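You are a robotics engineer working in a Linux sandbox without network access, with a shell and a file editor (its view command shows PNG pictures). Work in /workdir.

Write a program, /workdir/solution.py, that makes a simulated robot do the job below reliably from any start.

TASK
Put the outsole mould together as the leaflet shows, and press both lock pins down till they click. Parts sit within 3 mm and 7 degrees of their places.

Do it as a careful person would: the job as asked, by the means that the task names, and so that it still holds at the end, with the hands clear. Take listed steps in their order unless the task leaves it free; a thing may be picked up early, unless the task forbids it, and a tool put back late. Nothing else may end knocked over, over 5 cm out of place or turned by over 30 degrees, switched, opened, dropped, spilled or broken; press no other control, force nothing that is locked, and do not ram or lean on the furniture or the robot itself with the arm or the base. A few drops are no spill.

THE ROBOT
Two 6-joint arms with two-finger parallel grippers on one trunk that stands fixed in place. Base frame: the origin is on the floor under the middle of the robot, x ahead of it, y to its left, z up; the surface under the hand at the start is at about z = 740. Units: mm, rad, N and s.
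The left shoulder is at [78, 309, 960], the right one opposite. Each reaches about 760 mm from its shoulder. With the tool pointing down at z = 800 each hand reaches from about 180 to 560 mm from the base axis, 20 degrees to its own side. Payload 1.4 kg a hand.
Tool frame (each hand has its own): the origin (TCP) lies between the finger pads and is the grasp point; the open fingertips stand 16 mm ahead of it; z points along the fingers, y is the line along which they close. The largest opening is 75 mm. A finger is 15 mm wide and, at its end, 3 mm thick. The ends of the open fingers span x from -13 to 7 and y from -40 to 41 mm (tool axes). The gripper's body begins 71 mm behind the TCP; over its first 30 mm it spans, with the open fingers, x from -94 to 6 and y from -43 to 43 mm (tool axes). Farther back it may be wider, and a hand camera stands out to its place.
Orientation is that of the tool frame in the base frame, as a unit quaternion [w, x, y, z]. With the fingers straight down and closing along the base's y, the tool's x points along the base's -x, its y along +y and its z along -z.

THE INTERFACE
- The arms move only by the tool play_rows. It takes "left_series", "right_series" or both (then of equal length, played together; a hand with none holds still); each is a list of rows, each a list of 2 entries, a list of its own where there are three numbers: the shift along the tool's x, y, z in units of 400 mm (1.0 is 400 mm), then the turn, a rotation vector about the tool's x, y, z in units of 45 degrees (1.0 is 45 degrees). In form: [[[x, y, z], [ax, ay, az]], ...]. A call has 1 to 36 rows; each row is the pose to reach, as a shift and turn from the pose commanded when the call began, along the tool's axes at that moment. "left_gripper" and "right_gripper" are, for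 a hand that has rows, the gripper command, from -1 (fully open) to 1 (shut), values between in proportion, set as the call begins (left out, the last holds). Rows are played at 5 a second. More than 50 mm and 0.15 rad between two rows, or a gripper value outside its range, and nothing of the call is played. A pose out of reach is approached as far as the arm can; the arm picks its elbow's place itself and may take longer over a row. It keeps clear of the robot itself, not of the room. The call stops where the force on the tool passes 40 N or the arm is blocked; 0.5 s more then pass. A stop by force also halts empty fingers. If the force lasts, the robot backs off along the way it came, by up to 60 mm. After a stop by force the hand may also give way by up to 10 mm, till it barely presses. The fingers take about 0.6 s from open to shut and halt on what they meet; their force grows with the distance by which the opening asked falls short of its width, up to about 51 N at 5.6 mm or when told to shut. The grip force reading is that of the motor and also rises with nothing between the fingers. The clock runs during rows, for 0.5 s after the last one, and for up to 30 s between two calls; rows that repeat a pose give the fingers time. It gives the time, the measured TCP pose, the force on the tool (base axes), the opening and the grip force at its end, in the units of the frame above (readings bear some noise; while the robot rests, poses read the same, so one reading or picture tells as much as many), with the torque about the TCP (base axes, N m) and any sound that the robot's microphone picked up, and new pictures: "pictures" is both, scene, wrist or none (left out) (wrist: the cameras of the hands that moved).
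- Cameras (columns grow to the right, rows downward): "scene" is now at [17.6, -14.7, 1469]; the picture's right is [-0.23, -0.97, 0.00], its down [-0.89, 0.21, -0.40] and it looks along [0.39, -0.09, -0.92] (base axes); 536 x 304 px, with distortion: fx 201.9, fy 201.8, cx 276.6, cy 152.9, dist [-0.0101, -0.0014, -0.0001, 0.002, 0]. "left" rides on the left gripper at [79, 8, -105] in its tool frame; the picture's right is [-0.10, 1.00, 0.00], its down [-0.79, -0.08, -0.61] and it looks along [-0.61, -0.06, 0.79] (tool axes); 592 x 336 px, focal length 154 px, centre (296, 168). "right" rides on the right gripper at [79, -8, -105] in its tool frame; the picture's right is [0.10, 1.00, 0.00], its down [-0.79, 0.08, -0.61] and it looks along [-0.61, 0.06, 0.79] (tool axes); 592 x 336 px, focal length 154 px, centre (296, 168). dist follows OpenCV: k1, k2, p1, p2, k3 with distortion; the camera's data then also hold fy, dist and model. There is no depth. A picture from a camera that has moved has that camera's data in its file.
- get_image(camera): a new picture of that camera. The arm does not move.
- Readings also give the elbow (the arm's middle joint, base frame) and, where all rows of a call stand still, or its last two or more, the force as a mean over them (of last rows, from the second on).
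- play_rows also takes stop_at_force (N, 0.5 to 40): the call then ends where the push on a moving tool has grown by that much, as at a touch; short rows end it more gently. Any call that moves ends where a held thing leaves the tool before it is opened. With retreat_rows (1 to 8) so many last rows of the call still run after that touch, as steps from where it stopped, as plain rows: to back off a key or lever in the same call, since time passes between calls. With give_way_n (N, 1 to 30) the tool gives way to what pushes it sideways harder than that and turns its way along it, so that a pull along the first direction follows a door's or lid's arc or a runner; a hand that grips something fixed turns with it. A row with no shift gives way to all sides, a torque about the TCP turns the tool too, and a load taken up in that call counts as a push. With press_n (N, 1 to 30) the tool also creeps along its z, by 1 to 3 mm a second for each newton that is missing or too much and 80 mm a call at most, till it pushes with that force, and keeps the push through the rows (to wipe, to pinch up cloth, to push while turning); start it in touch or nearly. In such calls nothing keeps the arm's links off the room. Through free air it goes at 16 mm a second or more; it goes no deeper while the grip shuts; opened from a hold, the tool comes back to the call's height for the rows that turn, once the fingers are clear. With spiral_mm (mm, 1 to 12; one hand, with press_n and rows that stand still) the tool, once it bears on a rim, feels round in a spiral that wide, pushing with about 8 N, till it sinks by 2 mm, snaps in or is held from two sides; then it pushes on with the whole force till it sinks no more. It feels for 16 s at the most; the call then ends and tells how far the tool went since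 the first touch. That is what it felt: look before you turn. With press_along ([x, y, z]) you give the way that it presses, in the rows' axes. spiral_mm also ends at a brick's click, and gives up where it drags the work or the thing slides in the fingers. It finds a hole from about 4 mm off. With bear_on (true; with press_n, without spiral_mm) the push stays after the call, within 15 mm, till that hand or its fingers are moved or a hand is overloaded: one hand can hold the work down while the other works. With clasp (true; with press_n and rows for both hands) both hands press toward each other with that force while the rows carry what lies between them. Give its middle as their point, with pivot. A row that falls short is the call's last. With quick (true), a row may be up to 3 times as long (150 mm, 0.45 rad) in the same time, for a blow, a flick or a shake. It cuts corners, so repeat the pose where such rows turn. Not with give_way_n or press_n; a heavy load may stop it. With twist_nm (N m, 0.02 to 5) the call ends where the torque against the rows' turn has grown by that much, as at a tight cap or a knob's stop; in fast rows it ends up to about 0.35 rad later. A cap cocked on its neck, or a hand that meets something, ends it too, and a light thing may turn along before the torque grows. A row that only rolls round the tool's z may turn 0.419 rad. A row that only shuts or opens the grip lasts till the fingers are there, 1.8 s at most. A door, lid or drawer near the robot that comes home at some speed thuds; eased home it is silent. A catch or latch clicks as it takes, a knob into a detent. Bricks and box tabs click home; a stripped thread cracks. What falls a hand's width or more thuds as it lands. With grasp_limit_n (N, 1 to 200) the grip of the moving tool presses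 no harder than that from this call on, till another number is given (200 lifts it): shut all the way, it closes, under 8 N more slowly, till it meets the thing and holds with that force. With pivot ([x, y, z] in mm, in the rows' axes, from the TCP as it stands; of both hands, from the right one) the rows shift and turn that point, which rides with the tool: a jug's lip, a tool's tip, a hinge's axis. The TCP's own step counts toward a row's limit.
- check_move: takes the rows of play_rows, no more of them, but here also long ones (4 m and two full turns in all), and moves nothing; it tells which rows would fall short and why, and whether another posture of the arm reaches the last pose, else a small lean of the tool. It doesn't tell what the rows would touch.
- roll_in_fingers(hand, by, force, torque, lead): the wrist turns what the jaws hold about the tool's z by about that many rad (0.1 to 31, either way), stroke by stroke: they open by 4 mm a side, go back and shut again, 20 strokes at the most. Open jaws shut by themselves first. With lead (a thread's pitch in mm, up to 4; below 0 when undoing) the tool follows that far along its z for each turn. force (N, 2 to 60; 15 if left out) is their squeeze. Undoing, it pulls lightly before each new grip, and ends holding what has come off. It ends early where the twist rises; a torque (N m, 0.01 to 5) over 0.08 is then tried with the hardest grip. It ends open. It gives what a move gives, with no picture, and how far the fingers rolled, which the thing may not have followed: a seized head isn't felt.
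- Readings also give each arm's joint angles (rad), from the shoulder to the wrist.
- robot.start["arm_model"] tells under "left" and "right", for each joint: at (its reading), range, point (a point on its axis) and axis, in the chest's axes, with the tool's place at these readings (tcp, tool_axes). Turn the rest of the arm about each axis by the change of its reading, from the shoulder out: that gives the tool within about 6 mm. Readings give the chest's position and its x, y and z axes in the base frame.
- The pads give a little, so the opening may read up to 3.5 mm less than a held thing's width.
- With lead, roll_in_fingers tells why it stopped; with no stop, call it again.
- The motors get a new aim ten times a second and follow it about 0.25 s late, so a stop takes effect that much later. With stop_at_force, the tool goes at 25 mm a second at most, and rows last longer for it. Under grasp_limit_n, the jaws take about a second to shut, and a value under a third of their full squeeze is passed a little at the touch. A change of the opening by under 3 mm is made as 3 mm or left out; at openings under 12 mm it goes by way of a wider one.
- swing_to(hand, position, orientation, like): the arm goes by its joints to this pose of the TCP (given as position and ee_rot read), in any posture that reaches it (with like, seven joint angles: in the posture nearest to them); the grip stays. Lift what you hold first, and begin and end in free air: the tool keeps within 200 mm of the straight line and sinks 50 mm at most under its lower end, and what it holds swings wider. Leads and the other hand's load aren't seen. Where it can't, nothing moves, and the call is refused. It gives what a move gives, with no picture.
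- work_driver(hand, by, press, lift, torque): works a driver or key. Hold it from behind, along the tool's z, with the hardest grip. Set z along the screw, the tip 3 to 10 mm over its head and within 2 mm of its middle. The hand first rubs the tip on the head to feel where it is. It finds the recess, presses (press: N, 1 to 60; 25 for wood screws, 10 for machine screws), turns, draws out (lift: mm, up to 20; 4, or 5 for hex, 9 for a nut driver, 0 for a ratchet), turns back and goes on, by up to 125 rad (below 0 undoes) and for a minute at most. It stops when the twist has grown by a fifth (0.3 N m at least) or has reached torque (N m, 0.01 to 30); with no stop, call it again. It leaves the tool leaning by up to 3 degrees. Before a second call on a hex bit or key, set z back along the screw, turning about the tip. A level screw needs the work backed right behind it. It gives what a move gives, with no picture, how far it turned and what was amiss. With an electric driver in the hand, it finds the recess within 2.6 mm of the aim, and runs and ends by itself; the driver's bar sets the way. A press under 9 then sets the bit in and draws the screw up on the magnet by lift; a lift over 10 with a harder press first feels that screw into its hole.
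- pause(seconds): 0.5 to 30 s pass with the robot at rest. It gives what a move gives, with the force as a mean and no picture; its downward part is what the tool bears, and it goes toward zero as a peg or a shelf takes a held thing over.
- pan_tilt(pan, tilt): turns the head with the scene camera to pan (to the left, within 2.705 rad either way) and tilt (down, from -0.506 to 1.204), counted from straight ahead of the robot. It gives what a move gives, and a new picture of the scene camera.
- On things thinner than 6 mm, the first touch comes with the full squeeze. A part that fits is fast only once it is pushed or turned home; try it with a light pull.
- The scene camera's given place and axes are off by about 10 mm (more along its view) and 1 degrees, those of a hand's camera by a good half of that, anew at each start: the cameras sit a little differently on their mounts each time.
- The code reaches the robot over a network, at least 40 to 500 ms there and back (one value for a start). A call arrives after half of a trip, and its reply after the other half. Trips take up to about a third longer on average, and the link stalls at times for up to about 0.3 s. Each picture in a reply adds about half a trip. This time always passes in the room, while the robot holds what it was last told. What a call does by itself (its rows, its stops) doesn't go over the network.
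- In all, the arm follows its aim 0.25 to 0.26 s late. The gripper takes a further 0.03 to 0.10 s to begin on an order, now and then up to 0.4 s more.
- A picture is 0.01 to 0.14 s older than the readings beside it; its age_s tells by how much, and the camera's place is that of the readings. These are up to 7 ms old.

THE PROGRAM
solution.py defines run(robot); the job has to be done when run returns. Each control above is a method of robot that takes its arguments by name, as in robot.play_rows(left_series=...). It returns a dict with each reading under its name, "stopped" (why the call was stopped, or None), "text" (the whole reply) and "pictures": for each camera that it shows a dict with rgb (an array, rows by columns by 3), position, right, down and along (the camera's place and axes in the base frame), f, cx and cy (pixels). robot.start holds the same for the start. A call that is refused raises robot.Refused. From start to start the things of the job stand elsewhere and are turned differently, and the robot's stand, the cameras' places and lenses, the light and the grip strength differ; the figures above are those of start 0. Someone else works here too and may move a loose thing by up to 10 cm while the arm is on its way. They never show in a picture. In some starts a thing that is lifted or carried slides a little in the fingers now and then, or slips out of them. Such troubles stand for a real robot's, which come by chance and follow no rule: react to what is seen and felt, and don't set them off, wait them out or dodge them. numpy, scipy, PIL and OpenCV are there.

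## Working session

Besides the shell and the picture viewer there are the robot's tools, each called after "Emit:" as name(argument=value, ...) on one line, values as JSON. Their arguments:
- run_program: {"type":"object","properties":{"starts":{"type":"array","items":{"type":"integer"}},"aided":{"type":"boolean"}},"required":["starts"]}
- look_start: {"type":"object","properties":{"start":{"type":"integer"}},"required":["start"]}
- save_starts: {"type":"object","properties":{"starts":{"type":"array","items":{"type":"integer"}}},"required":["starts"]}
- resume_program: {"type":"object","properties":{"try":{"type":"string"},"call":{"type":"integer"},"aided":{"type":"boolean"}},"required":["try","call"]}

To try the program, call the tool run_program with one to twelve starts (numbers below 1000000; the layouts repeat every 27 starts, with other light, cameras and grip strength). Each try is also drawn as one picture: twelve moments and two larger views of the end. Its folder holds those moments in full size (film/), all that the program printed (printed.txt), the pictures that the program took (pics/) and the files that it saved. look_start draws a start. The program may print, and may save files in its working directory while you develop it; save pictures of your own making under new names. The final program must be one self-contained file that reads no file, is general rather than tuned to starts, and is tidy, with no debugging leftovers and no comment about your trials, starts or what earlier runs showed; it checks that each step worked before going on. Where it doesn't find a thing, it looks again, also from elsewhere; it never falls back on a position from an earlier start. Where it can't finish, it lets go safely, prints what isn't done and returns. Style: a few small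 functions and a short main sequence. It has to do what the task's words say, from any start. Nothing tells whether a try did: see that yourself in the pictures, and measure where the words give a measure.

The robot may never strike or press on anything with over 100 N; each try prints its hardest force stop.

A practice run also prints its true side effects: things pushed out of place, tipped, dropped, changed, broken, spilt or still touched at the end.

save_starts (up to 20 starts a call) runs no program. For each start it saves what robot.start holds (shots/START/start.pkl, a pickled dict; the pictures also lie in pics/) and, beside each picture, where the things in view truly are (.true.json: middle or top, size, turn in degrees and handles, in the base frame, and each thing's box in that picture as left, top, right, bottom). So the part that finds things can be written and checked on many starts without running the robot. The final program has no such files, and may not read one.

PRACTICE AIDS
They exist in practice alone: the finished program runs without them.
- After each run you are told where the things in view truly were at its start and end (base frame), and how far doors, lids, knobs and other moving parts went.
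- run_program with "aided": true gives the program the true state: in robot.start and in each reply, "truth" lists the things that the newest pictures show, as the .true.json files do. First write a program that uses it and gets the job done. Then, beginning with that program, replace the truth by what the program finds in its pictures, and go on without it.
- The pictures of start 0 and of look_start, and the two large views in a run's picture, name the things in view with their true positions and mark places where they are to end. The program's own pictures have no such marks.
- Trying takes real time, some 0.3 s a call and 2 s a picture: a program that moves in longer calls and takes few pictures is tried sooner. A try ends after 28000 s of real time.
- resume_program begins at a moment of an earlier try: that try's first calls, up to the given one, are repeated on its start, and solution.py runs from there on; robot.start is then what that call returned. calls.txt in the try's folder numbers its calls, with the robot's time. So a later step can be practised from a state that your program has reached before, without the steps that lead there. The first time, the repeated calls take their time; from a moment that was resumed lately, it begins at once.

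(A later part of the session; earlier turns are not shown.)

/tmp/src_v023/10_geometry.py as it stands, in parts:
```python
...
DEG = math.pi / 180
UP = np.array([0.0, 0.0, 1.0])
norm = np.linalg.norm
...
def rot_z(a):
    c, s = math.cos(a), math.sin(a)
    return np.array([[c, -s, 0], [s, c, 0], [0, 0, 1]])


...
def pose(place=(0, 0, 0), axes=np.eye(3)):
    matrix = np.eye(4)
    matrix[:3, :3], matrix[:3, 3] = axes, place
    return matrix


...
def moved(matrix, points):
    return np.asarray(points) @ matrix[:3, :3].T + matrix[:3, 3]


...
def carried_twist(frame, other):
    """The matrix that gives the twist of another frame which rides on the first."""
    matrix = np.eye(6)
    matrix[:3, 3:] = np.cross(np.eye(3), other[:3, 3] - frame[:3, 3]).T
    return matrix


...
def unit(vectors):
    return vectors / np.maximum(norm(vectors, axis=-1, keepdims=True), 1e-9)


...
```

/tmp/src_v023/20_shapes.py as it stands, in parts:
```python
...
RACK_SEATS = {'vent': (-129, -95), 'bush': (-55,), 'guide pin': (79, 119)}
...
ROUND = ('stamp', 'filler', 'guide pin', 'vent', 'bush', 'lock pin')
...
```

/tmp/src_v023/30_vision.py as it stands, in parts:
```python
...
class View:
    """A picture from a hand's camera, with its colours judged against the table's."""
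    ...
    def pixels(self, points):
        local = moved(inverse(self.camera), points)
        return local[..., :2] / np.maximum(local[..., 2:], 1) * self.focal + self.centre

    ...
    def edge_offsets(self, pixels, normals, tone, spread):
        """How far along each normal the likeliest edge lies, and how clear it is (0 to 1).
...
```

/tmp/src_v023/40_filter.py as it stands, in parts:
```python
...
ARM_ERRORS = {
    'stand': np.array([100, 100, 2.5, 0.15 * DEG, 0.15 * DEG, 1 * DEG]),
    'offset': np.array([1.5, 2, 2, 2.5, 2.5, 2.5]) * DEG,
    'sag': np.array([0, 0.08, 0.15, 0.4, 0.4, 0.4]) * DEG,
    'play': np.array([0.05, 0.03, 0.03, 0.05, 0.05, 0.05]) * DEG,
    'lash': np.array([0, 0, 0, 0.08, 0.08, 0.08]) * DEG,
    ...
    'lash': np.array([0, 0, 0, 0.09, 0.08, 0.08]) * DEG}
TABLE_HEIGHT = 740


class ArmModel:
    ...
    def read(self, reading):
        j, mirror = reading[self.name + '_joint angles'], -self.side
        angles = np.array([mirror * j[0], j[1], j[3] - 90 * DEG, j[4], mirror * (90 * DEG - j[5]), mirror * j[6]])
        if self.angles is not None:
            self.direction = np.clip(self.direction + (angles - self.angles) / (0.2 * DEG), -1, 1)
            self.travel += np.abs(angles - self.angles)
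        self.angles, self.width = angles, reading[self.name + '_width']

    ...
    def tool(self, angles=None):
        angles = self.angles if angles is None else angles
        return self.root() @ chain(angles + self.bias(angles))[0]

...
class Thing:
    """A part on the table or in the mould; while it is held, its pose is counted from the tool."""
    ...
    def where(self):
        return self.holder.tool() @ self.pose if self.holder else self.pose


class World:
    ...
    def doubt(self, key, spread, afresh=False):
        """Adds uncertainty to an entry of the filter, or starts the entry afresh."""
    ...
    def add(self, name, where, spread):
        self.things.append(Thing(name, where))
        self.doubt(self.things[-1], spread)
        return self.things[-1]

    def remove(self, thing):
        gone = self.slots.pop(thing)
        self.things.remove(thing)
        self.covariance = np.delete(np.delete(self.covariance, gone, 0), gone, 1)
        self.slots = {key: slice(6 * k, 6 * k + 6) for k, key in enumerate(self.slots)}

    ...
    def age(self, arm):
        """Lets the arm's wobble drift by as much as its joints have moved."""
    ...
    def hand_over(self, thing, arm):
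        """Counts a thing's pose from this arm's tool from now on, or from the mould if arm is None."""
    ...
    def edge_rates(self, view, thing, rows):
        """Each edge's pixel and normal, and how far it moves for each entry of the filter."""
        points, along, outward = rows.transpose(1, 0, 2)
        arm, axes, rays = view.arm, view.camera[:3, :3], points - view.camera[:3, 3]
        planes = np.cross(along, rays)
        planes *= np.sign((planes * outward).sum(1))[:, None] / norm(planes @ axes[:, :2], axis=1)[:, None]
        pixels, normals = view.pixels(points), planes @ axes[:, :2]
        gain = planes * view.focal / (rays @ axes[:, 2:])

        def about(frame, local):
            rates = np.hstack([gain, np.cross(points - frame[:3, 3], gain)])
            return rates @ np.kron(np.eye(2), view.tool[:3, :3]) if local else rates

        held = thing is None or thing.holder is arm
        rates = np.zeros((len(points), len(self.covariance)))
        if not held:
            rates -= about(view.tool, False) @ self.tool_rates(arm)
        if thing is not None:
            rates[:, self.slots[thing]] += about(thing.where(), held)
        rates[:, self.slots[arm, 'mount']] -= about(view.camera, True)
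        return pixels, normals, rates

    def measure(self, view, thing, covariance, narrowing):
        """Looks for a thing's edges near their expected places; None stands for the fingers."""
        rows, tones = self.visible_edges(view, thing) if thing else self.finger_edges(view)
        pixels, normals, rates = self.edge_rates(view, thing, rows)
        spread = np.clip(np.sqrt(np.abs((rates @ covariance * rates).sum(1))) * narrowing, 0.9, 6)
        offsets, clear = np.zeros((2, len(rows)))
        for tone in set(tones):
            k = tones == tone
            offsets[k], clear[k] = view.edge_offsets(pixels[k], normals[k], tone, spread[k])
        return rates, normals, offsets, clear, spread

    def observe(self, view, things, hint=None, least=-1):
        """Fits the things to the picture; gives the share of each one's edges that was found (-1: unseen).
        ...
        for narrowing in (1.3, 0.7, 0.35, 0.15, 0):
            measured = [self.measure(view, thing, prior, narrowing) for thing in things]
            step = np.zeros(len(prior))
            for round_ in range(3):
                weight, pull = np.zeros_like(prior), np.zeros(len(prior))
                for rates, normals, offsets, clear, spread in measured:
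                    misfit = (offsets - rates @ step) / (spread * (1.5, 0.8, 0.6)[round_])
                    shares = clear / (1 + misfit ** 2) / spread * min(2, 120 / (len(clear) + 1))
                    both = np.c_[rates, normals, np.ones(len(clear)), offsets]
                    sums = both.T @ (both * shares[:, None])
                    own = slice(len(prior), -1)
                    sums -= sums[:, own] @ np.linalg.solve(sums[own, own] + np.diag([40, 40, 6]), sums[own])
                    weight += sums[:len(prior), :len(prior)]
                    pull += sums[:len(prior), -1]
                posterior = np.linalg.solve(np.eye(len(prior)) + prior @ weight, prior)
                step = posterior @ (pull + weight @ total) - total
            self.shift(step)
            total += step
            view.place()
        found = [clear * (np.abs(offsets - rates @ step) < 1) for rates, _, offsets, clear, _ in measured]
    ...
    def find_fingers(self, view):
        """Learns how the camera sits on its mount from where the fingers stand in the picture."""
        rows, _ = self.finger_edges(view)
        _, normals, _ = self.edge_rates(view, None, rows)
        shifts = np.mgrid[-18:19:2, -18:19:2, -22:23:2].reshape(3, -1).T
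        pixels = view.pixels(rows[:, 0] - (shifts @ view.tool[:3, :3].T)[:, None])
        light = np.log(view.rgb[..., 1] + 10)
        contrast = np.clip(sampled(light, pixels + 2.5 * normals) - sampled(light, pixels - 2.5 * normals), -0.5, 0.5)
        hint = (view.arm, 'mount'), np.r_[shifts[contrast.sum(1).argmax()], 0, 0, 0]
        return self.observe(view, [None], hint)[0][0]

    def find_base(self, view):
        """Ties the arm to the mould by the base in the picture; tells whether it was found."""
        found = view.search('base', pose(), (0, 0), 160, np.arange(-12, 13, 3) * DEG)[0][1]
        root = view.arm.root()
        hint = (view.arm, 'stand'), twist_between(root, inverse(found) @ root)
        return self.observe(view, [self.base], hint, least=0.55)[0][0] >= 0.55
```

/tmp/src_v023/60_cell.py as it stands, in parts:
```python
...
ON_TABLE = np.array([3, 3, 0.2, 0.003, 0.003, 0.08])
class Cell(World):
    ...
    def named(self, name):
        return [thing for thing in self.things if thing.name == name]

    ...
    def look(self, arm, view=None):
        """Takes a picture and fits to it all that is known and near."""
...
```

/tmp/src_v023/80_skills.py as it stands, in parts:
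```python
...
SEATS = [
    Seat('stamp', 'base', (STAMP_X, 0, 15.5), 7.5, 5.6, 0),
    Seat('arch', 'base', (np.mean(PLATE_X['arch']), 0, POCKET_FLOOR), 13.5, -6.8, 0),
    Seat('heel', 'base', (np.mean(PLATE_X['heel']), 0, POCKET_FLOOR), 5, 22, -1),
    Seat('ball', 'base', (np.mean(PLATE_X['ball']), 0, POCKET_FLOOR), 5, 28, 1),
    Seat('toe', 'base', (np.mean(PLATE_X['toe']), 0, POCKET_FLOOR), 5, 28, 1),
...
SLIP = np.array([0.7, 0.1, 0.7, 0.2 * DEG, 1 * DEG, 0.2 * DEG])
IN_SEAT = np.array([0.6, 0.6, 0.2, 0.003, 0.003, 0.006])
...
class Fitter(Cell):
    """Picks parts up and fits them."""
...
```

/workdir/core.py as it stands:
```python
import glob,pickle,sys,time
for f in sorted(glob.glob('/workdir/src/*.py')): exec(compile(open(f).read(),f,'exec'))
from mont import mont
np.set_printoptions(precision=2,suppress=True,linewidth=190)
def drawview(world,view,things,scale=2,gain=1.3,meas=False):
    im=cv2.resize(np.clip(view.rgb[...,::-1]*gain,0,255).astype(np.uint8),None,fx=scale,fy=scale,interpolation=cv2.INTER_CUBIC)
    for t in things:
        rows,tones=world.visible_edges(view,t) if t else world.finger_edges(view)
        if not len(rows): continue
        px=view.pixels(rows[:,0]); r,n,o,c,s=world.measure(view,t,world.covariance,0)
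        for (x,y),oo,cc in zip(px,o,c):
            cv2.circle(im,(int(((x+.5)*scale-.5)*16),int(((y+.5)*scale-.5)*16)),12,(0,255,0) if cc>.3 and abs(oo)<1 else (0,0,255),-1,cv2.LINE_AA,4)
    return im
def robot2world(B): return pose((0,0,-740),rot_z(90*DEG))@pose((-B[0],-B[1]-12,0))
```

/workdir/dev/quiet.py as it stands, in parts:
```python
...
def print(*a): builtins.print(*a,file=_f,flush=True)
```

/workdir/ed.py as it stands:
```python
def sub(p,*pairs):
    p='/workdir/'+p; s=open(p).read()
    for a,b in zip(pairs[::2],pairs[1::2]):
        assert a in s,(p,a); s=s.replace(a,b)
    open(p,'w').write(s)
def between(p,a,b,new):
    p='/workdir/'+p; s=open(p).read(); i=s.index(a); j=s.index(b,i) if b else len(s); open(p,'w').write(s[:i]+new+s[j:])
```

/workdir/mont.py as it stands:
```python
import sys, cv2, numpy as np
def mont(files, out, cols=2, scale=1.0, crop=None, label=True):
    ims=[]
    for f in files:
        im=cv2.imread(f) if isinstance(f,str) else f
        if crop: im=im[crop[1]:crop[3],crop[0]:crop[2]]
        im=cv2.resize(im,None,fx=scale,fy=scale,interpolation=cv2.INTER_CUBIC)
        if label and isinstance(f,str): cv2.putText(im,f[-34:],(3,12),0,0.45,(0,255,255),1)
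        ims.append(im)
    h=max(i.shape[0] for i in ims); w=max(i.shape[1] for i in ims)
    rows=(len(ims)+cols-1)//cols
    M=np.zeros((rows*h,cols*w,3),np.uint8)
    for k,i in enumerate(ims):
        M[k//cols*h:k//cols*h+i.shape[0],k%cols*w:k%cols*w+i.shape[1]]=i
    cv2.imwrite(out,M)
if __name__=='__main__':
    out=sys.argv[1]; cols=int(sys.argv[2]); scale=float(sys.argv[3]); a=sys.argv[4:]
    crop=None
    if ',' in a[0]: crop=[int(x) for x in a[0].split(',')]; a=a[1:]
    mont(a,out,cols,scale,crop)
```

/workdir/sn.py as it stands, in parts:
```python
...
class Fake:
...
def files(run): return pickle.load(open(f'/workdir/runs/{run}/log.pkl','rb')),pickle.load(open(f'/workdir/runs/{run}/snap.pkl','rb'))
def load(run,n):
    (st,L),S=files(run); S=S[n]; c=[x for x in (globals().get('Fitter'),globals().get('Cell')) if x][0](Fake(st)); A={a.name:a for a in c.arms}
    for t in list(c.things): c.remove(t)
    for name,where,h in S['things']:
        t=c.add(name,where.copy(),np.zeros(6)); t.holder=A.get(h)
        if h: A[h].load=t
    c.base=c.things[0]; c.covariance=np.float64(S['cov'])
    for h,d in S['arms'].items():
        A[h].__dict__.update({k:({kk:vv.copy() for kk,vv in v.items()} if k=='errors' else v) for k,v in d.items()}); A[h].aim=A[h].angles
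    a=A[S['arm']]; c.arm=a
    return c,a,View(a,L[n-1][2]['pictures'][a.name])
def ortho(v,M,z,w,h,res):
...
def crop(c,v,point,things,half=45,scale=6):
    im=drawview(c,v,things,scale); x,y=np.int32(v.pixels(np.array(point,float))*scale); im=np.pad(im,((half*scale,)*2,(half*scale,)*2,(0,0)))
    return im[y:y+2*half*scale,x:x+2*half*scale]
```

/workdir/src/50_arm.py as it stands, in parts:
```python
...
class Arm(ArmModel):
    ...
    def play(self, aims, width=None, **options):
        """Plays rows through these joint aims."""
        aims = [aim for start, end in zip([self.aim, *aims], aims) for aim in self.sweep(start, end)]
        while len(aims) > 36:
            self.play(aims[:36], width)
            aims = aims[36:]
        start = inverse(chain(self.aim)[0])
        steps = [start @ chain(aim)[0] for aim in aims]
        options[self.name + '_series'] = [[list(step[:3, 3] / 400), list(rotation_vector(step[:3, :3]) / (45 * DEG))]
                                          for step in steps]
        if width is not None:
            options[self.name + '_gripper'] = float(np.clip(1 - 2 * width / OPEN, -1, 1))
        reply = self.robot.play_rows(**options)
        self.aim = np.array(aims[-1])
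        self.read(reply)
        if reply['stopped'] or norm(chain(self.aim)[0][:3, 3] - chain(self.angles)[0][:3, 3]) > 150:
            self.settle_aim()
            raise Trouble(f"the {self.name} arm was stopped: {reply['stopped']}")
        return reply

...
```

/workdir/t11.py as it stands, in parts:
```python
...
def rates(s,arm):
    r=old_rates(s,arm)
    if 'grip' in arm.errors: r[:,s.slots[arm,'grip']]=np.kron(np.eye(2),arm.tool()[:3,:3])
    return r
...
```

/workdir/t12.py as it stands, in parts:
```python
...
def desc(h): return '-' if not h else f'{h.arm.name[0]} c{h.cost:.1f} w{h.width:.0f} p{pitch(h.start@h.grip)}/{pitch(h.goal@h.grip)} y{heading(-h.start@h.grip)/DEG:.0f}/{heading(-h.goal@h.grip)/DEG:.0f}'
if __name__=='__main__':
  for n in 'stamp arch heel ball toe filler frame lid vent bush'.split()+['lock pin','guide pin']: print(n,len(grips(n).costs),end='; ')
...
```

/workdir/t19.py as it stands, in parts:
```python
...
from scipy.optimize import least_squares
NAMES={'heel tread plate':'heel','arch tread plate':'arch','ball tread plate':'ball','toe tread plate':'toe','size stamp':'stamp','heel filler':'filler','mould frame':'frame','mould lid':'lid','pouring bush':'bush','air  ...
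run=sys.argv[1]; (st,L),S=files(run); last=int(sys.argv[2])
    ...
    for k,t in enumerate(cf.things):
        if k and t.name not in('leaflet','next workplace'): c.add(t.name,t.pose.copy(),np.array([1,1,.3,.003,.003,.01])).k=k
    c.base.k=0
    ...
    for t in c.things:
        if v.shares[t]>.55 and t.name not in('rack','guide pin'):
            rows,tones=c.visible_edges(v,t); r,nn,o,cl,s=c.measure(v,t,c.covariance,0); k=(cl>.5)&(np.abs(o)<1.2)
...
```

View /workdir/v/a.png

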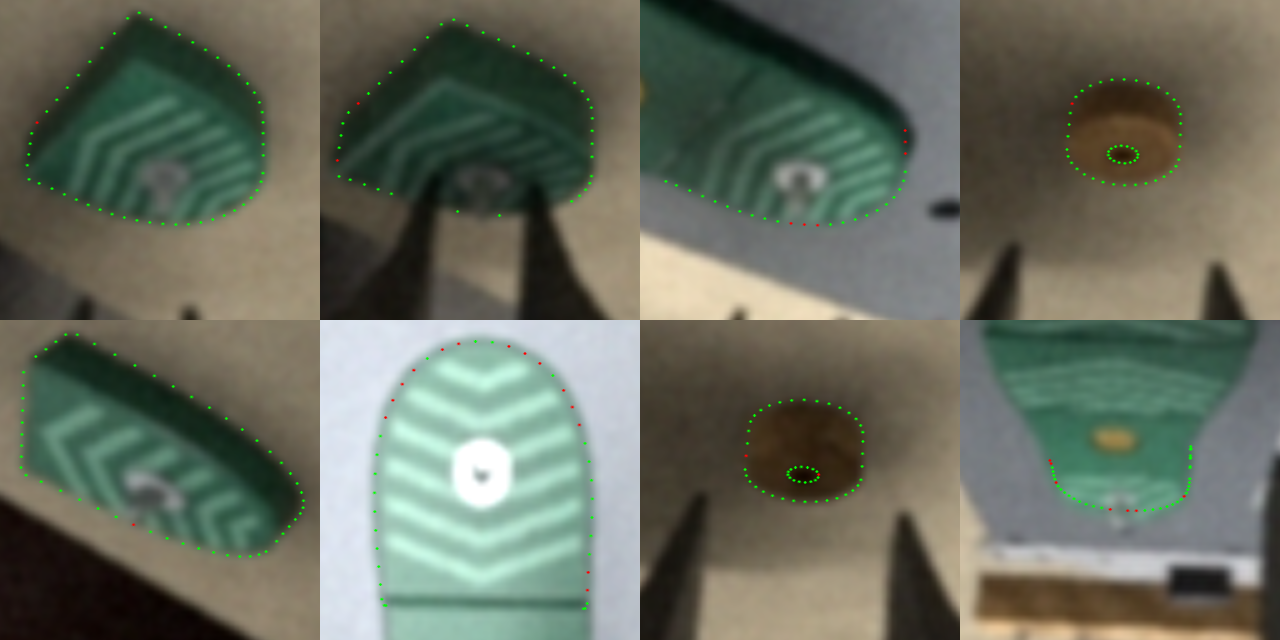

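```bash
cd /workdir && grep -h " grip 0" runs/0{16,19,22,23}*/out.txt | cut -c1-80 | awk '$9<10' ; python3 - <<'E'
from sn import *
(st,L),S=files('023_start1')
for n in list(range(255,263))+list(range(333,342)):
    t=L[n-1][2].get('truth') or []
    print(n,[(x['name'][:6],x['centre'],x['foot_top_z'],x['tilt']) for x in (t['things'] if isinstance(t,dict) else t) if x['name'].startswith('heel')])
ims=[]
for n in (136,138,140,154):
    n=min(S,key=lambda k:abs(k-n))
    c,a,v=load('023_start1',n); c.look(a,v); t=c.named('heel')[0]
    v.rgb=(v.rgb/255)**.6*255/1.3
    ims.append(crop(c,v,moved(t.where(),(0,0,18)),[],half=18,scale=10))
cv2.imwrite('v/a.png',np.hstack(ims))
E
```

```text
[126]  grip 0 moved [0.1 2. -0.7] w 3.9 T [336.9 152.5 32.5] leads [-5 -17 -17 -
[174]  grip 0 moved [0.5 1. 1.5] w 3.7 T [73.2 -223.3 35.7] leads [-2 -15 -19 -7
[135]  grip 0 moved [0.4 0.3 0.2] w 8.7 T [433.9 -68.5 35.6] leads [-4 -15 -15 -
255 [('heel t', [547.0, -37.0, 775.0], [763.0, 787.0], 0), ('heel f', [541.0, -37.0, 799.0], [790.0, 807.0], 12)]
256 [('heel t', [547.0, -37.0, 775.0], [763.0, 787.0], 0), ('heel f', [541.0, -37.0, 799.0], [790.0, 807.0], 12)]
257 [('heel t', [548.0, -37.0, 775.0], [763.0, 787.0], 0), ('heel f', [541.0, -37.0, 792.0], [783.0, 800.0], 12)]
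258 [('heel t', [548.0, -37.0, 775.0], [763.0, 787.0], 0), ('heel f', [541.0, -38.0, 792.0], [786.0, 798.0], 3)]
259 [('heel t', [548.0, -37.0, 775.0], [763.0, 787.0], 0), ('heel f', [542.0, -38.0, 792.0], [786.0, 798.0], 3)]
260 [('heel t', [548.0, -37.0, 775.0], [763.0, 787.0], 0), ('heel f', [545.0, -41.0, 792.0], [786.0, 798.0], 3)]
261 [('heel t', [548.0, -37.0, 775.0], [763.0, 788.0], 0), ('heel f', [545.0, -41.0, 792.0], [786.0, 798.0], 3)]
262 [('heel t', [548.0, -37.0, 775.0], [763.0, 788.0], 0), ('heel f', [545.0, -41.0, 792.0], [786.0, 798.0], 3)]
333 [('heel t', [547.0, -37.0, 775.0], [763.0, 787.0], 0), ('heel f', [547.0, -38.0, 801.0], [793.0, 809.0], 10)]
334 [('heel t', [547.0, -37.0, 775.0], [763.0, 787.0], 0), ('heel f', [547.0, -37.0, 804.0], [796.0, 811.0], 10)]
335 [('heel t', [547.0, -37.0, 775.0], [763.0, 787.0], 0), ('heel f', [547.0, -37.0, 804.0], [796.0, 812.0], 10)]
336 [('heel t', [547.0, -37.0, 775.0], [763.0, 787.0], 0), ('heel f', [547.0, -37.0, 804.0], [796.0, 812.0], 10)]
337 [('heel t', [546.0, -39.0, 778.0], [763.0, 792.0], 6), ('heel f', [545.0, -39.0, 787.0], [780.0, 795.0], 9)]
338 [('heel t', [547.0, -40.0, 775.0], [763.0, 787.0], 0), ('heel f', [546.0, -40.0, 784.0], [778.0, 790.0], 3)]
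339 [('heel t', [547.0, -40.0, 775.0], [763.0, 787.0], 0), ('heel f', [546.0, -40.0, 784.0], [778.0, 790.0], 3)]
340 [('heel t', [547.0, -40.0, 775.0], [763.0, 787.0], 0), ('heel f', [546.0, -40.0, 784.0], [778.0, 790.0], 3)]
341 [('heel t', [547.0, -40.0, 775.0], [763.0, 787.0], 0), ('heel f', [547.0, -39.0, 805.0], [799.0, 811.0], 4)]
```

View /workdir/v/a.png

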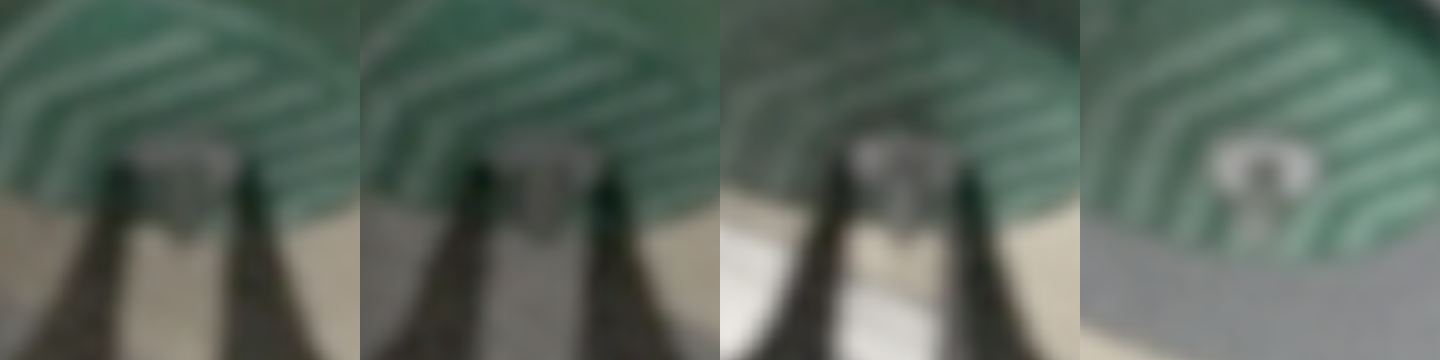

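```bash
cd /workdir && cat > replay.py <<'E'
from sn import *
import core
NAMES={'heel tread plate':'heel','arch tread plate':'arch','ball tread plate':'ball','toe tread plate':'toe','size stamp':'stamp','heel filler':'filler','mould frame':'frame','mould lid':'lid','pouring bush':'bush','air vent':'vent','lock pin':'lock pin','guide pin':'guide pin'}
OFF=np.array([-1.7,3.0,0])
def truths(o):
    t=o.get('truth') or []
    return t['things'] if isinstance(t,dict) else t
def replay(run,upto=9999,verbose=False):
    (st,L),S=files(run); c=Fitter(Fake(st)); A={a.name:a for a in c.arms}; seen=set(); order=sorted(S); out=[]
    bush=[x for o in [st]+[l[2] for l in L] for x in truths(o) if x['name']=='pouring bush'][0]['centre']; B=np.array([bush[0]+107,bush[1]-323,740])
    def err(t,o):
        m=moved(t.where(),t.middle); P=[rot_z(90*DEG)@(np.array(x['centre'])-B)+OFF for x in truths(o) if NAMES.get(x['name'])==t.name]
        return min((m-p for p in P),key=norm) if P else None
    def wh(sn,e): 
        if not e[2]: return e[1]
        return None
    count=collections.Counter()
    for n,(name,kw,o) in enumerate(L[:upto],1):
        if 'refused' in o: continue
        h=kw.get('hand') or ('left' if 'left_series' in kw else 'right'); a=A[h]
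        if a.load and kw.get(h+'_gripper',1)<1:
            t=a.load; c.hand_over(t,None); c.doubt(t,np.array([1,1,2,1.5*DEG,1.5*DEG,1*DEG]))
        a.read(o)
        if n not in S: continue
        c.age(a); v=View(a,o['pictures'][h]); count[h]+=1; T=S[n]['things']
        if h not in seen:
            if c.find_fingers(v)>.5 and c.find_base(v): seen.add(h)
            continue
        if len(T)<=3 and n<24: c.observe(v,[c.base,None]); continue
        for t in c.things[2:]:
            e=[e for e in T if e[0]==t.name and (e[2] or t.holder or norm(e[1][:3,3]-t.pose[:3,3])<25)]
            if not e and not t.holder: c.remove(t)
        for e in T:
            if e[2] and not a.load:
                t=min(c.named(e[0]),key=lambda t:norm(t.pose[:3,3]-a.tool()[:3,3])); out.append((n,'grip',t.name,err(t,o),unit(moved(t.pose,t.middle)-v.camera[:3,3]),a.tool()[:3,3]))
                c.hand_over(t,a); t.pose=pose((0,e[1][1,3]-t.pose[1,3],0))@t.pose if t.name in ROUND and t.where()[2,2]>.9 else t.pose
                c.doubt(t,np.array([1,.7,.5,1*DEG,1*DEG,3*DEG])*HOOK.get('grip',1))
            elif not e[2] and any(norm(e[1]-pose(s.place))<1e-9 for s in SEATS if s.name==e[0]):
                t=min(c.named(e[0]),key=lambda t:norm(t.pose[:3,3]-e[1][:3,3])); t.pose=e[1].copy(); c.doubt(t,IN_SEAT,afresh=True)
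        if a.load: HOOK['slip'](c,a)
        c.look(a,v)
        if a.load: out.append((n,'held',a.load.name,err(a.load,o),unit(moved(a.load.where(),a.load.middle)-v.camera[:3,3]),a.tool()[:3,3]))
        k=order.index(n)
        for e in S[order[k+1]]['things'] if k+1<len(order) else []:
            if not e[2] and not [t for t in c.named(e[0]) if t.holder or norm(e[1][:3,3]-t.pose[:3,3])<25]:
                fixed=e[0] in('leaflet','next workplace'); w=e[1].copy()
                t=c.add(e[0],w,np.zeros(6) if fixed else ON_TABLE if abs(moved(w,Thing(e[0],w).corners)[:,2].min())<4 else np.array([2,2,.5,.01,.01,0]))
                if not fixed and e[0] not in RACK_SEATS: c.observe(v,[t])
    return c,out
HOOK={'slip':lambda c,a:c.doubt(a.load,SLIP*.7)}
def report(run,upto=9999):
    c,out=replay(run,upto); legs=[]
    for r in out:
        if r[1]=='grip': legs.append([r])
        elif r[3] is not None: legs[-1].append(r)
    for g in legs:
        near=[r[3] for r in g[1:] if abs(r[5][0])<150 and abs(r[5][1])<50]
        f=lambda e:'' if e is None else str(np.round(e,1))
        print(f'{g[0][0]:4d} {g[0][2]:9s} at {np.round(g[0][5][:2])} grip {f(g[0][3]):18s} seat {f(np.mean(near[:6],0) if near else None):18s} late {f(np.mean(near[-3:],0) if near else None):18s} ray {np.round(g[-1][4],1)}')
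    for a in c.arms: print('   ',a.name,'stand',a.errors['stand'][2],a.errors['stand'][3:]/DEG,'mount',a.errors['mount'][:3],'sag',a.errors['sag']/DEG)
if __name__=='__main__':
    for run in sys.argv[1:]: t0=time.time(); report(run,265); print(time.time()-t0)
E
export OMP_NUM_THREADS=1 OPENBLAS_NUM_THREADS=1; (python3 replay.py 023_start1 > /tmp/a.txt 2>&1 &  python3 replay.py 023_start12 022_start12 > /tmp/b.txt 2>&1; wait); cat /tmp/a.txt /tmp/b.txt
```

```text
  57 stamp     at [230.  21.] grip [-0.8 -0.1 -0.6]   seat [-1.6  1.6 -0.7]   late [-1.7  1.8 -0.9]   ray [-0.4  0.7 -0.5]
  93 arch      at [258. 122.] grip [ 1.9  3.8 -0.2]   seat [-2.5  0.1  0.5]   late [-2.3  0.1  0.3]   ray [-1.  -0.1 -0.2]
 136 heel      at [434. -69.] grip [ 4.9 -0.6  0.1]   seat [-2.6  2.6 -1.4]   late [-2.6  2.5 -1.2]   ray [-0.5  0.7 -0.5]
 164 ball      at [234. -93.] grip [ 0.8 -1.2 -0. ]   seat [-0.5 -0.4  0.2]   late [-0.5 -0.3  0.1]   ray [ 0.3  0.  -0.9]
 194 toe       at [296.  38.] grip [2.6 1.9 0.2]      seat [-2.8  0.7 -0.7]   late [-2.7  0.6 -0.7]   ray [-0.9  0.1 -0.4]
 240 filler    at [350. -53.] grip [ 2.5  1.8 -0.1]   seat [-2.4  3.6 -1.8]   late [-2.6  3.7 -1.9]   ray [-0.5  0.8 -0.4]
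    right stand 1.4090405022797095 [ 0.69 -0.34 -0.07] mount [ 9.35  1.78 -4.83] sag [ 0.    0.04 -0.05  0.46  0.38  0.31]
    left stand 1.9837150055746158 [ 0.26  0.11 -0.05] mount [2.71 0.39 3.99] sag [0.   0.05 0.   0.27 0.47 0.3 ]
21.517865657806396
  62 stamp     at [373.  16.] grip [ 1.2  1.7 -0.5]   seat [-1.8  1.6  0.1]   late [-1.9  1.5 -0.1]   ray [-0.7  0.7 -0.2]
  90 arch      at [277.   6.] grip [-0.1  0.   0. ]   seat                    late                    ray [ 0.4  0.7 -0.6]
 113 arch      at [ 210. -167.] grip [ 1.6 -0.8 -0.1]   seat [ 0.5  0.7 -0.1]   late [0.5 0.7 0.1]      ray [-0.   0.6 -0.8]
    right stand 1.9848733001187762 [ 0.49 -0.44  0.03] mount [ 2.29  2.03 -1.08] sag [0.   0.02 0.01 0.3  0.39 0.3 ]
    left stand 0.40414074095238706 [ 0.54  0.06 -0.26] mount [ 0.77 -1.38 -4.27] sag [0.   0.08 0.01 0.52 0.44 0.3 ]
8.038396835327148
  58 stamp     at [372.  19.] grip [ 3.7  0.1 -0.5]   seat [-2.6  1.8 -0.8]   late [-2.5  1.9 -0.9]   ray [-0.7  0.6 -0.4]
  94 arch      at [283.   5.] grip [ 0.6  0.9 -0. ]   seat [0.3 0.5 0.4]      late [ 1.  -1.   0.8]   ray [-0.1  1.  -0.2]
 153 heel      at [294.  93.] grip [ 2.9  2.1 -3. ]   seat                    late                    ray [-0.9  0.  -0.5]
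 175 heel      at [  74. -223.] grip [-0.4 -1.  -0. ]   seat                    late                    ray [ 0.6  0.3 -0.8]
    right stand 3.3247410772865034 [ 0.6  -0.5   0.24] mount [ 2.53  2.14 -1.44] sag [ 0.    0.04 -0.25  0.54  0.37  0.32]
    left stand 0.7826398189186461 [ 0.31 -0.05 -0.31] mount [ 0.75 -1.18 -4.42] sag [ 0.    0.09 -0.11  0.54  0.46  0.3 ]
12.644914150238037
```

```bash
cd /workdir && python3 - <<'E'
from ed import *
sub('src/40_filter.py',
"""        rates[:, self.slots[arm, 'mount']] -= about(view.camera, True)
        return pixels, normals, rates
""","""        rates[:, self.slots[arm, 'mount']] -= about(view.camera, True)
        farther = gain @ (moved(thing.where(), thing.middle) - view.camera[:3, 3]) / thing.extent.max() if thing else 0 * gain[:, 0]
        return pixels, np.c_[normals, np.ones(len(points)), farther], rates
""",
"view.edge_offsets(pixels[k], normals[k], tone, spread[k])\n","view.edge_offsets(pixels[k], normals[k, :2], tone, spread[k])\n        offsets += P['bias'] * (thing is not None and thing is not self.base)\n",
"both = np.c_[rates, normals, np.ones(len(clear)), offsets]","both = np.c_[rates, normals, offsets]",
"np.diag([40, 40, 6])","np.diag([P['shift'], P['shift'], P['dil'], P['size'] ** -2])",
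"        _, normals, _ = self.edge_rates(view, None, rows)\n","        normals = self.edge_rates(view, None, rows)[1][:, :2]\n",
"TABLE_HEIGHT = 740\n","TABLE_HEIGHT = 740\nP = dict(bias=0, dil=6, size=1e-3, shift=40)\n")
sub('replay.py',"if __name__=='__main__':\n    for run in sys.argv[1:]: t0=time.time(); report(run,265); print(time.time()-t0)\n",
"""def slip2(c,a):
    t=a.load; slide=np.r_[a.tool()[2,:3],0,0,0]*2; swing=carried_twist(pose((0,0,10)),t.pose)@(0,0,0,0,1.5*DEG,0)
    c.doubt(t,np.c_[slide,swing,np.diag([.1,.1,.1,.3*DEG,.1*DEG,.2*DEG])]*HOOK.get('k',.7))
def score(runs):
    R=[];tilt=[];G=[]
    for run in runs:
        c,out=replay(run,UPTO.get(run,9999)); legs=[]
        for r in out:
            if r[1]=='grip': legs.append([r])
            elif r[3] is not None: legs[-1].append(r)
        for g in legs:
            near=[r for r in g[1:] if abs(r[5][0])<150 and abs(r[5][1])<50][:5]
            if near:
                e=np.mean([r[3] for r in near],0); d=unit(near[0][4]*(1,1,0)); R.append((e@d,e@np.cross(UP,d),e[2]))
        tilt.append(c.arms[0].errors['stand'][3:5]/DEG)
    R=np.array(R); print('  along',np.round(R[:,0],1),'rms',np.sqrt((R**2).mean(0)),'mean',R.mean(0),'tilt',np.mean(tilt,0),flush=True)
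UPTO={'023_start1':265,'022_start12':120}
if __name__=='__main__':
    for code in sys.argv[2:]:
        P0=dict(P);H0=dict(HOOK);E0={k:v.copy() for k,v in ARM_ERRORS.items()}
        exec(code); print(code); score(sys.argv[1].split(','))
        P.update(P0);HOOK.clear();HOOK.update(H0);ARM_ERRORS.update(E0)
""")
E
cat > par.sh <<'E'
#!/bin/bash
# par.sh runs variant...
export OMP_NUM_THREADS=1 OPENBLAS_NUM_THREADS=1; R=$1; shift
printf '%s\0' "$@" | xargs -0 -P2 -I{} sh -c 'python3 /workdir/replay.py "$0" "$1" 2>&1 | tail -4' $R {}
E
chmod +x par.sh; ./par.sh 023_start1,023_start12,022_start12 "pass" "P.update(bias=.15)" "P.update(dil=.3)" "P.update(size=1)" "P.update(dil=.3,size=1)" "P.update(dil=.3,size=1);HOOK['slip']=slip2" "P.update(bias=.3)" "P.update(dil=.3,size=3,shift=10);HOOK['slip']=slip2"
```

```text
pass
  along [ 2.3  2.4  3.6 -0.6  2.8  4.2  2.4  0.7  3.2  0.7] rms [2.59 0.42 0.85] mean [ 2.17 -0.01 -0.43] tilt [ 0.58 -0.43]
P.update(bias=.15)
  along [ 2.   2.2  3.2 -0.7  2.4  3.9  2.2  0.9  2.9  0.6] rms [2.35 0.42 0.78] mean [ 1.97 -0.03 -0.36] tilt [ 0.6  -0.41]
P.update(dil=.3)
  along [ 1.7  2.4  3.5 -0.6  2.6  4.   2.   0.6  2.7  0.4] rms [2.36 0.42 0.77] mean [ 1.93  0.02 -0.31] tilt [ 0.59 -0.41]
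P.update(size=1)
  along [ 0.9  2.3  2.  -0.7  1.8  1.8  1.5  1.3  2.4  1. ] rms [1.66 0.52 0.59] mean [ 1.42  0.02 -0.12] tilt [ 0.62 -0.31]
P.update(dil=.3,size=1);HOOK['slip']=slip2
  along [ 0.8  2.2  1.4 -0.6  1.1  1.4  1.2  0.7  1.5  0.8] rms [1.27 0.54 0.45] mean [1.06 0.02 0.04] tilt [ 0.61 -0.29]
P.update(dil=.3,size=1)
  along [ 0.9  2.3  1.7 -0.6  1.6  1.7  1.3  1.3  2.   0.8] rms [1.49 0.54 0.56] mean [ 1.28  0.01 -0.06] tilt [ 0.61 -0.29]
P.update(bias=.3)
  along [ 1.7  2.1  2.6 -0.7  1.9  3.5  1.9  0.9  2.4  0.2] rms [2.03 0.41 0.7 ] mean [ 1.66 -0.04 -0.23] tilt [ 0.61 -0.4 ]
P.update(dil=.3,size=3,shift=10);HOOK['slip']=slip2
  along [ 0.6  1.8  1.6 -0.8  1.2  0.9  1.   1.2  1.3  1.2] rms [1.19 0.54 0.58] mean [0.98 0.01 0.1 ] tilt [ 0.59 -0.25]
```

```bash
cd /workdir && B="P.update(dil=.3,size=2);HOOK['slip']=slip2"; ./par.sh 023_start1,023_start12,022_start12 "$B" "$B;ARM_ERRORS['stand'][3:5]=.6*DEG" "$B;ARM_ERRORS['stand'][3:5]=.01*DEG" "$B;ARM_ERRORS['wobble']*=2" "$B;HOOK['grip']=.5" "$B;P.update(bias=.2,dil=2)" "$B;ARM_ERRORS['sag']*=3" "$B;ARM_ERRORS['mount'][3:]*=2" | sed "s/P.update(dil=.3,size=2);HOOK\['slip'\]=slip2//"
```

```text
  along [ 0.7  2.   1.5 -0.7  1.1  1.1  1.   1.2  1.3  1.1] rms [1.23 0.57 0.55] mean [ 1.03 -0.03  0.04] tilt [ 0.61 -0.27]
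;ARM_ERRORS['stand'][3:5]=.6*DEG
  along [ 0.6  2.   0.5 -0.9  0.8  0.4  1.1  0.4  1.4  1.5] rms [1.06 0.59 0.56] mean [0.76 0.   0.24] tilt [ 1.15 -0.25]
;ARM_ERRORS['stand'][3:5]=.01*DEG
  along [ 0.7  2.   1.8 -0.6  1.2  1.2  0.6  1.   1.2  0.9] rms [1.21 0.58 0.5 ] mean [1.   0.02 0.05] tilt [ 0.01 -0.01]
;ARM_ERRORS['wobble']*=2
  along [ 0.7  1.9  1.8 -0.9  0.9  1.7  1.   0.4  1.3  0.6] rms [1.23 0.59 0.65] mean [0.95 0.05 0.14] tilt [ 0.34 -0.19]
;P.update(bias=.2,dil=2)
  along [ 0.5  2.   1.6 -0.8  1.2  1.1  1.2  1.1  1.6  1.3] rms [1.3  0.55 0.57] mean [ 1.08 -0.01 -0.01] tilt [ 0.62 -0.28]
;HOOK['grip']=.5
  along [ 0.6  2.   1.4 -0.8  1.1  0.9  1.   1.   1.4  1.2] rms [1.21 0.55 0.57] mean [0.99 0.04 0.09] tilt [ 0.63 -0.28]
;ARM_ERRORS['sag']*=3
  along [ 0.7  2.   1.5 -0.7  1.1  1.   1.1  1.1  1.6  1.2] rms [1.27 0.58 0.54] mean [ 1.07 -0.01  0.02] tilt [ 0.62 -0.28]
;ARM_ERRORS['mount'][3:]*=2
  along [ 0.7  2.   1.5 -0.7  1.1  1.   1.   1.1  1.5  1.3] rms [1.25 0.56 0.52] mean [ 1.05 -0.01  0.03] tilt [ 0.63 -0.28]
```

```bash
cd /workdir && python3 - <<'E'
from ed import *
sub('src/40_filter.py',"/ thing.extent.max() if","/ thing.extent.max() ** 2 if")
E
B="P.update(dil=.3);HOOK['slip']=slip2;HOOK['grip']=.5;ARM_ERRORS['stand'][3:5]=.4*DEG;"; ./par.sh 023_start1,023_start12,022_start12 "$B P.update(size=50)" "$B P.update(size=100)" "$B P.update(size=200)" "$B P.update(size=100,dil=2)" "$B P.update(size=100);ARM_ERRORS['wobble']*=1.4"  "$B P.update(size=100,shift=15)" | sed "s/P.update(dil.*DEG; //"
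```

```text
P.update(size=100)
  along [ 0.5  2.8  0.7 -0.8  0.9  0.6  1.1  0.3  1.2  1.2] rms [1.2  0.55 0.6 ] mean [0.84 0.1  0.31] tilt [ 1.06 -0.29]
P.update(size=50)
  along [ 0.4  2.9  0.5 -0.8  0.8  0.4  1.1  0.5  0.9  1.1] rms [1.17 0.47 0.53] mean [0.78 0.07 0.26] tilt [ 1.07 -0.31]
P.update(size=200)
  along [ 0.6  2.4  0.8 -0.9  0.8  0.5  1.   0.6  1.4  1.4] rms [1.17 0.57 0.64] mean [0.85 0.08 0.26] tilt [ 1.06 -0.27]
P.update(size=100,dil=2)
  along [ 0.5  2.7  0.5 -1.   0.7  0.6  1.3  0.3  1.3  1.1] rms [1.19 0.5  0.63] mean [0.79 0.09 0.27] tilt [ 1.05 -0.29]
P.update(size=100);ARM_ERRORS['wobble']*=1.4
  along [ 0.6  3.   1.1 -0.9  0.8  1.   1.1  0.1  1.1  1.1] rms [1.29 0.56 0.65] mean [0.9  0.12 0.29] tilt [ 0.96 -0.32]
P.update(size=100,shift=15)
  along [ 0.5  3.   0.7 -0.9  1.   0.5  1.1  0.4  1.3  1.2] rms [1.29 0.52 0.61] mean [0.87 0.11 0.32] tilt [ 1.06 -0.3 ]
```

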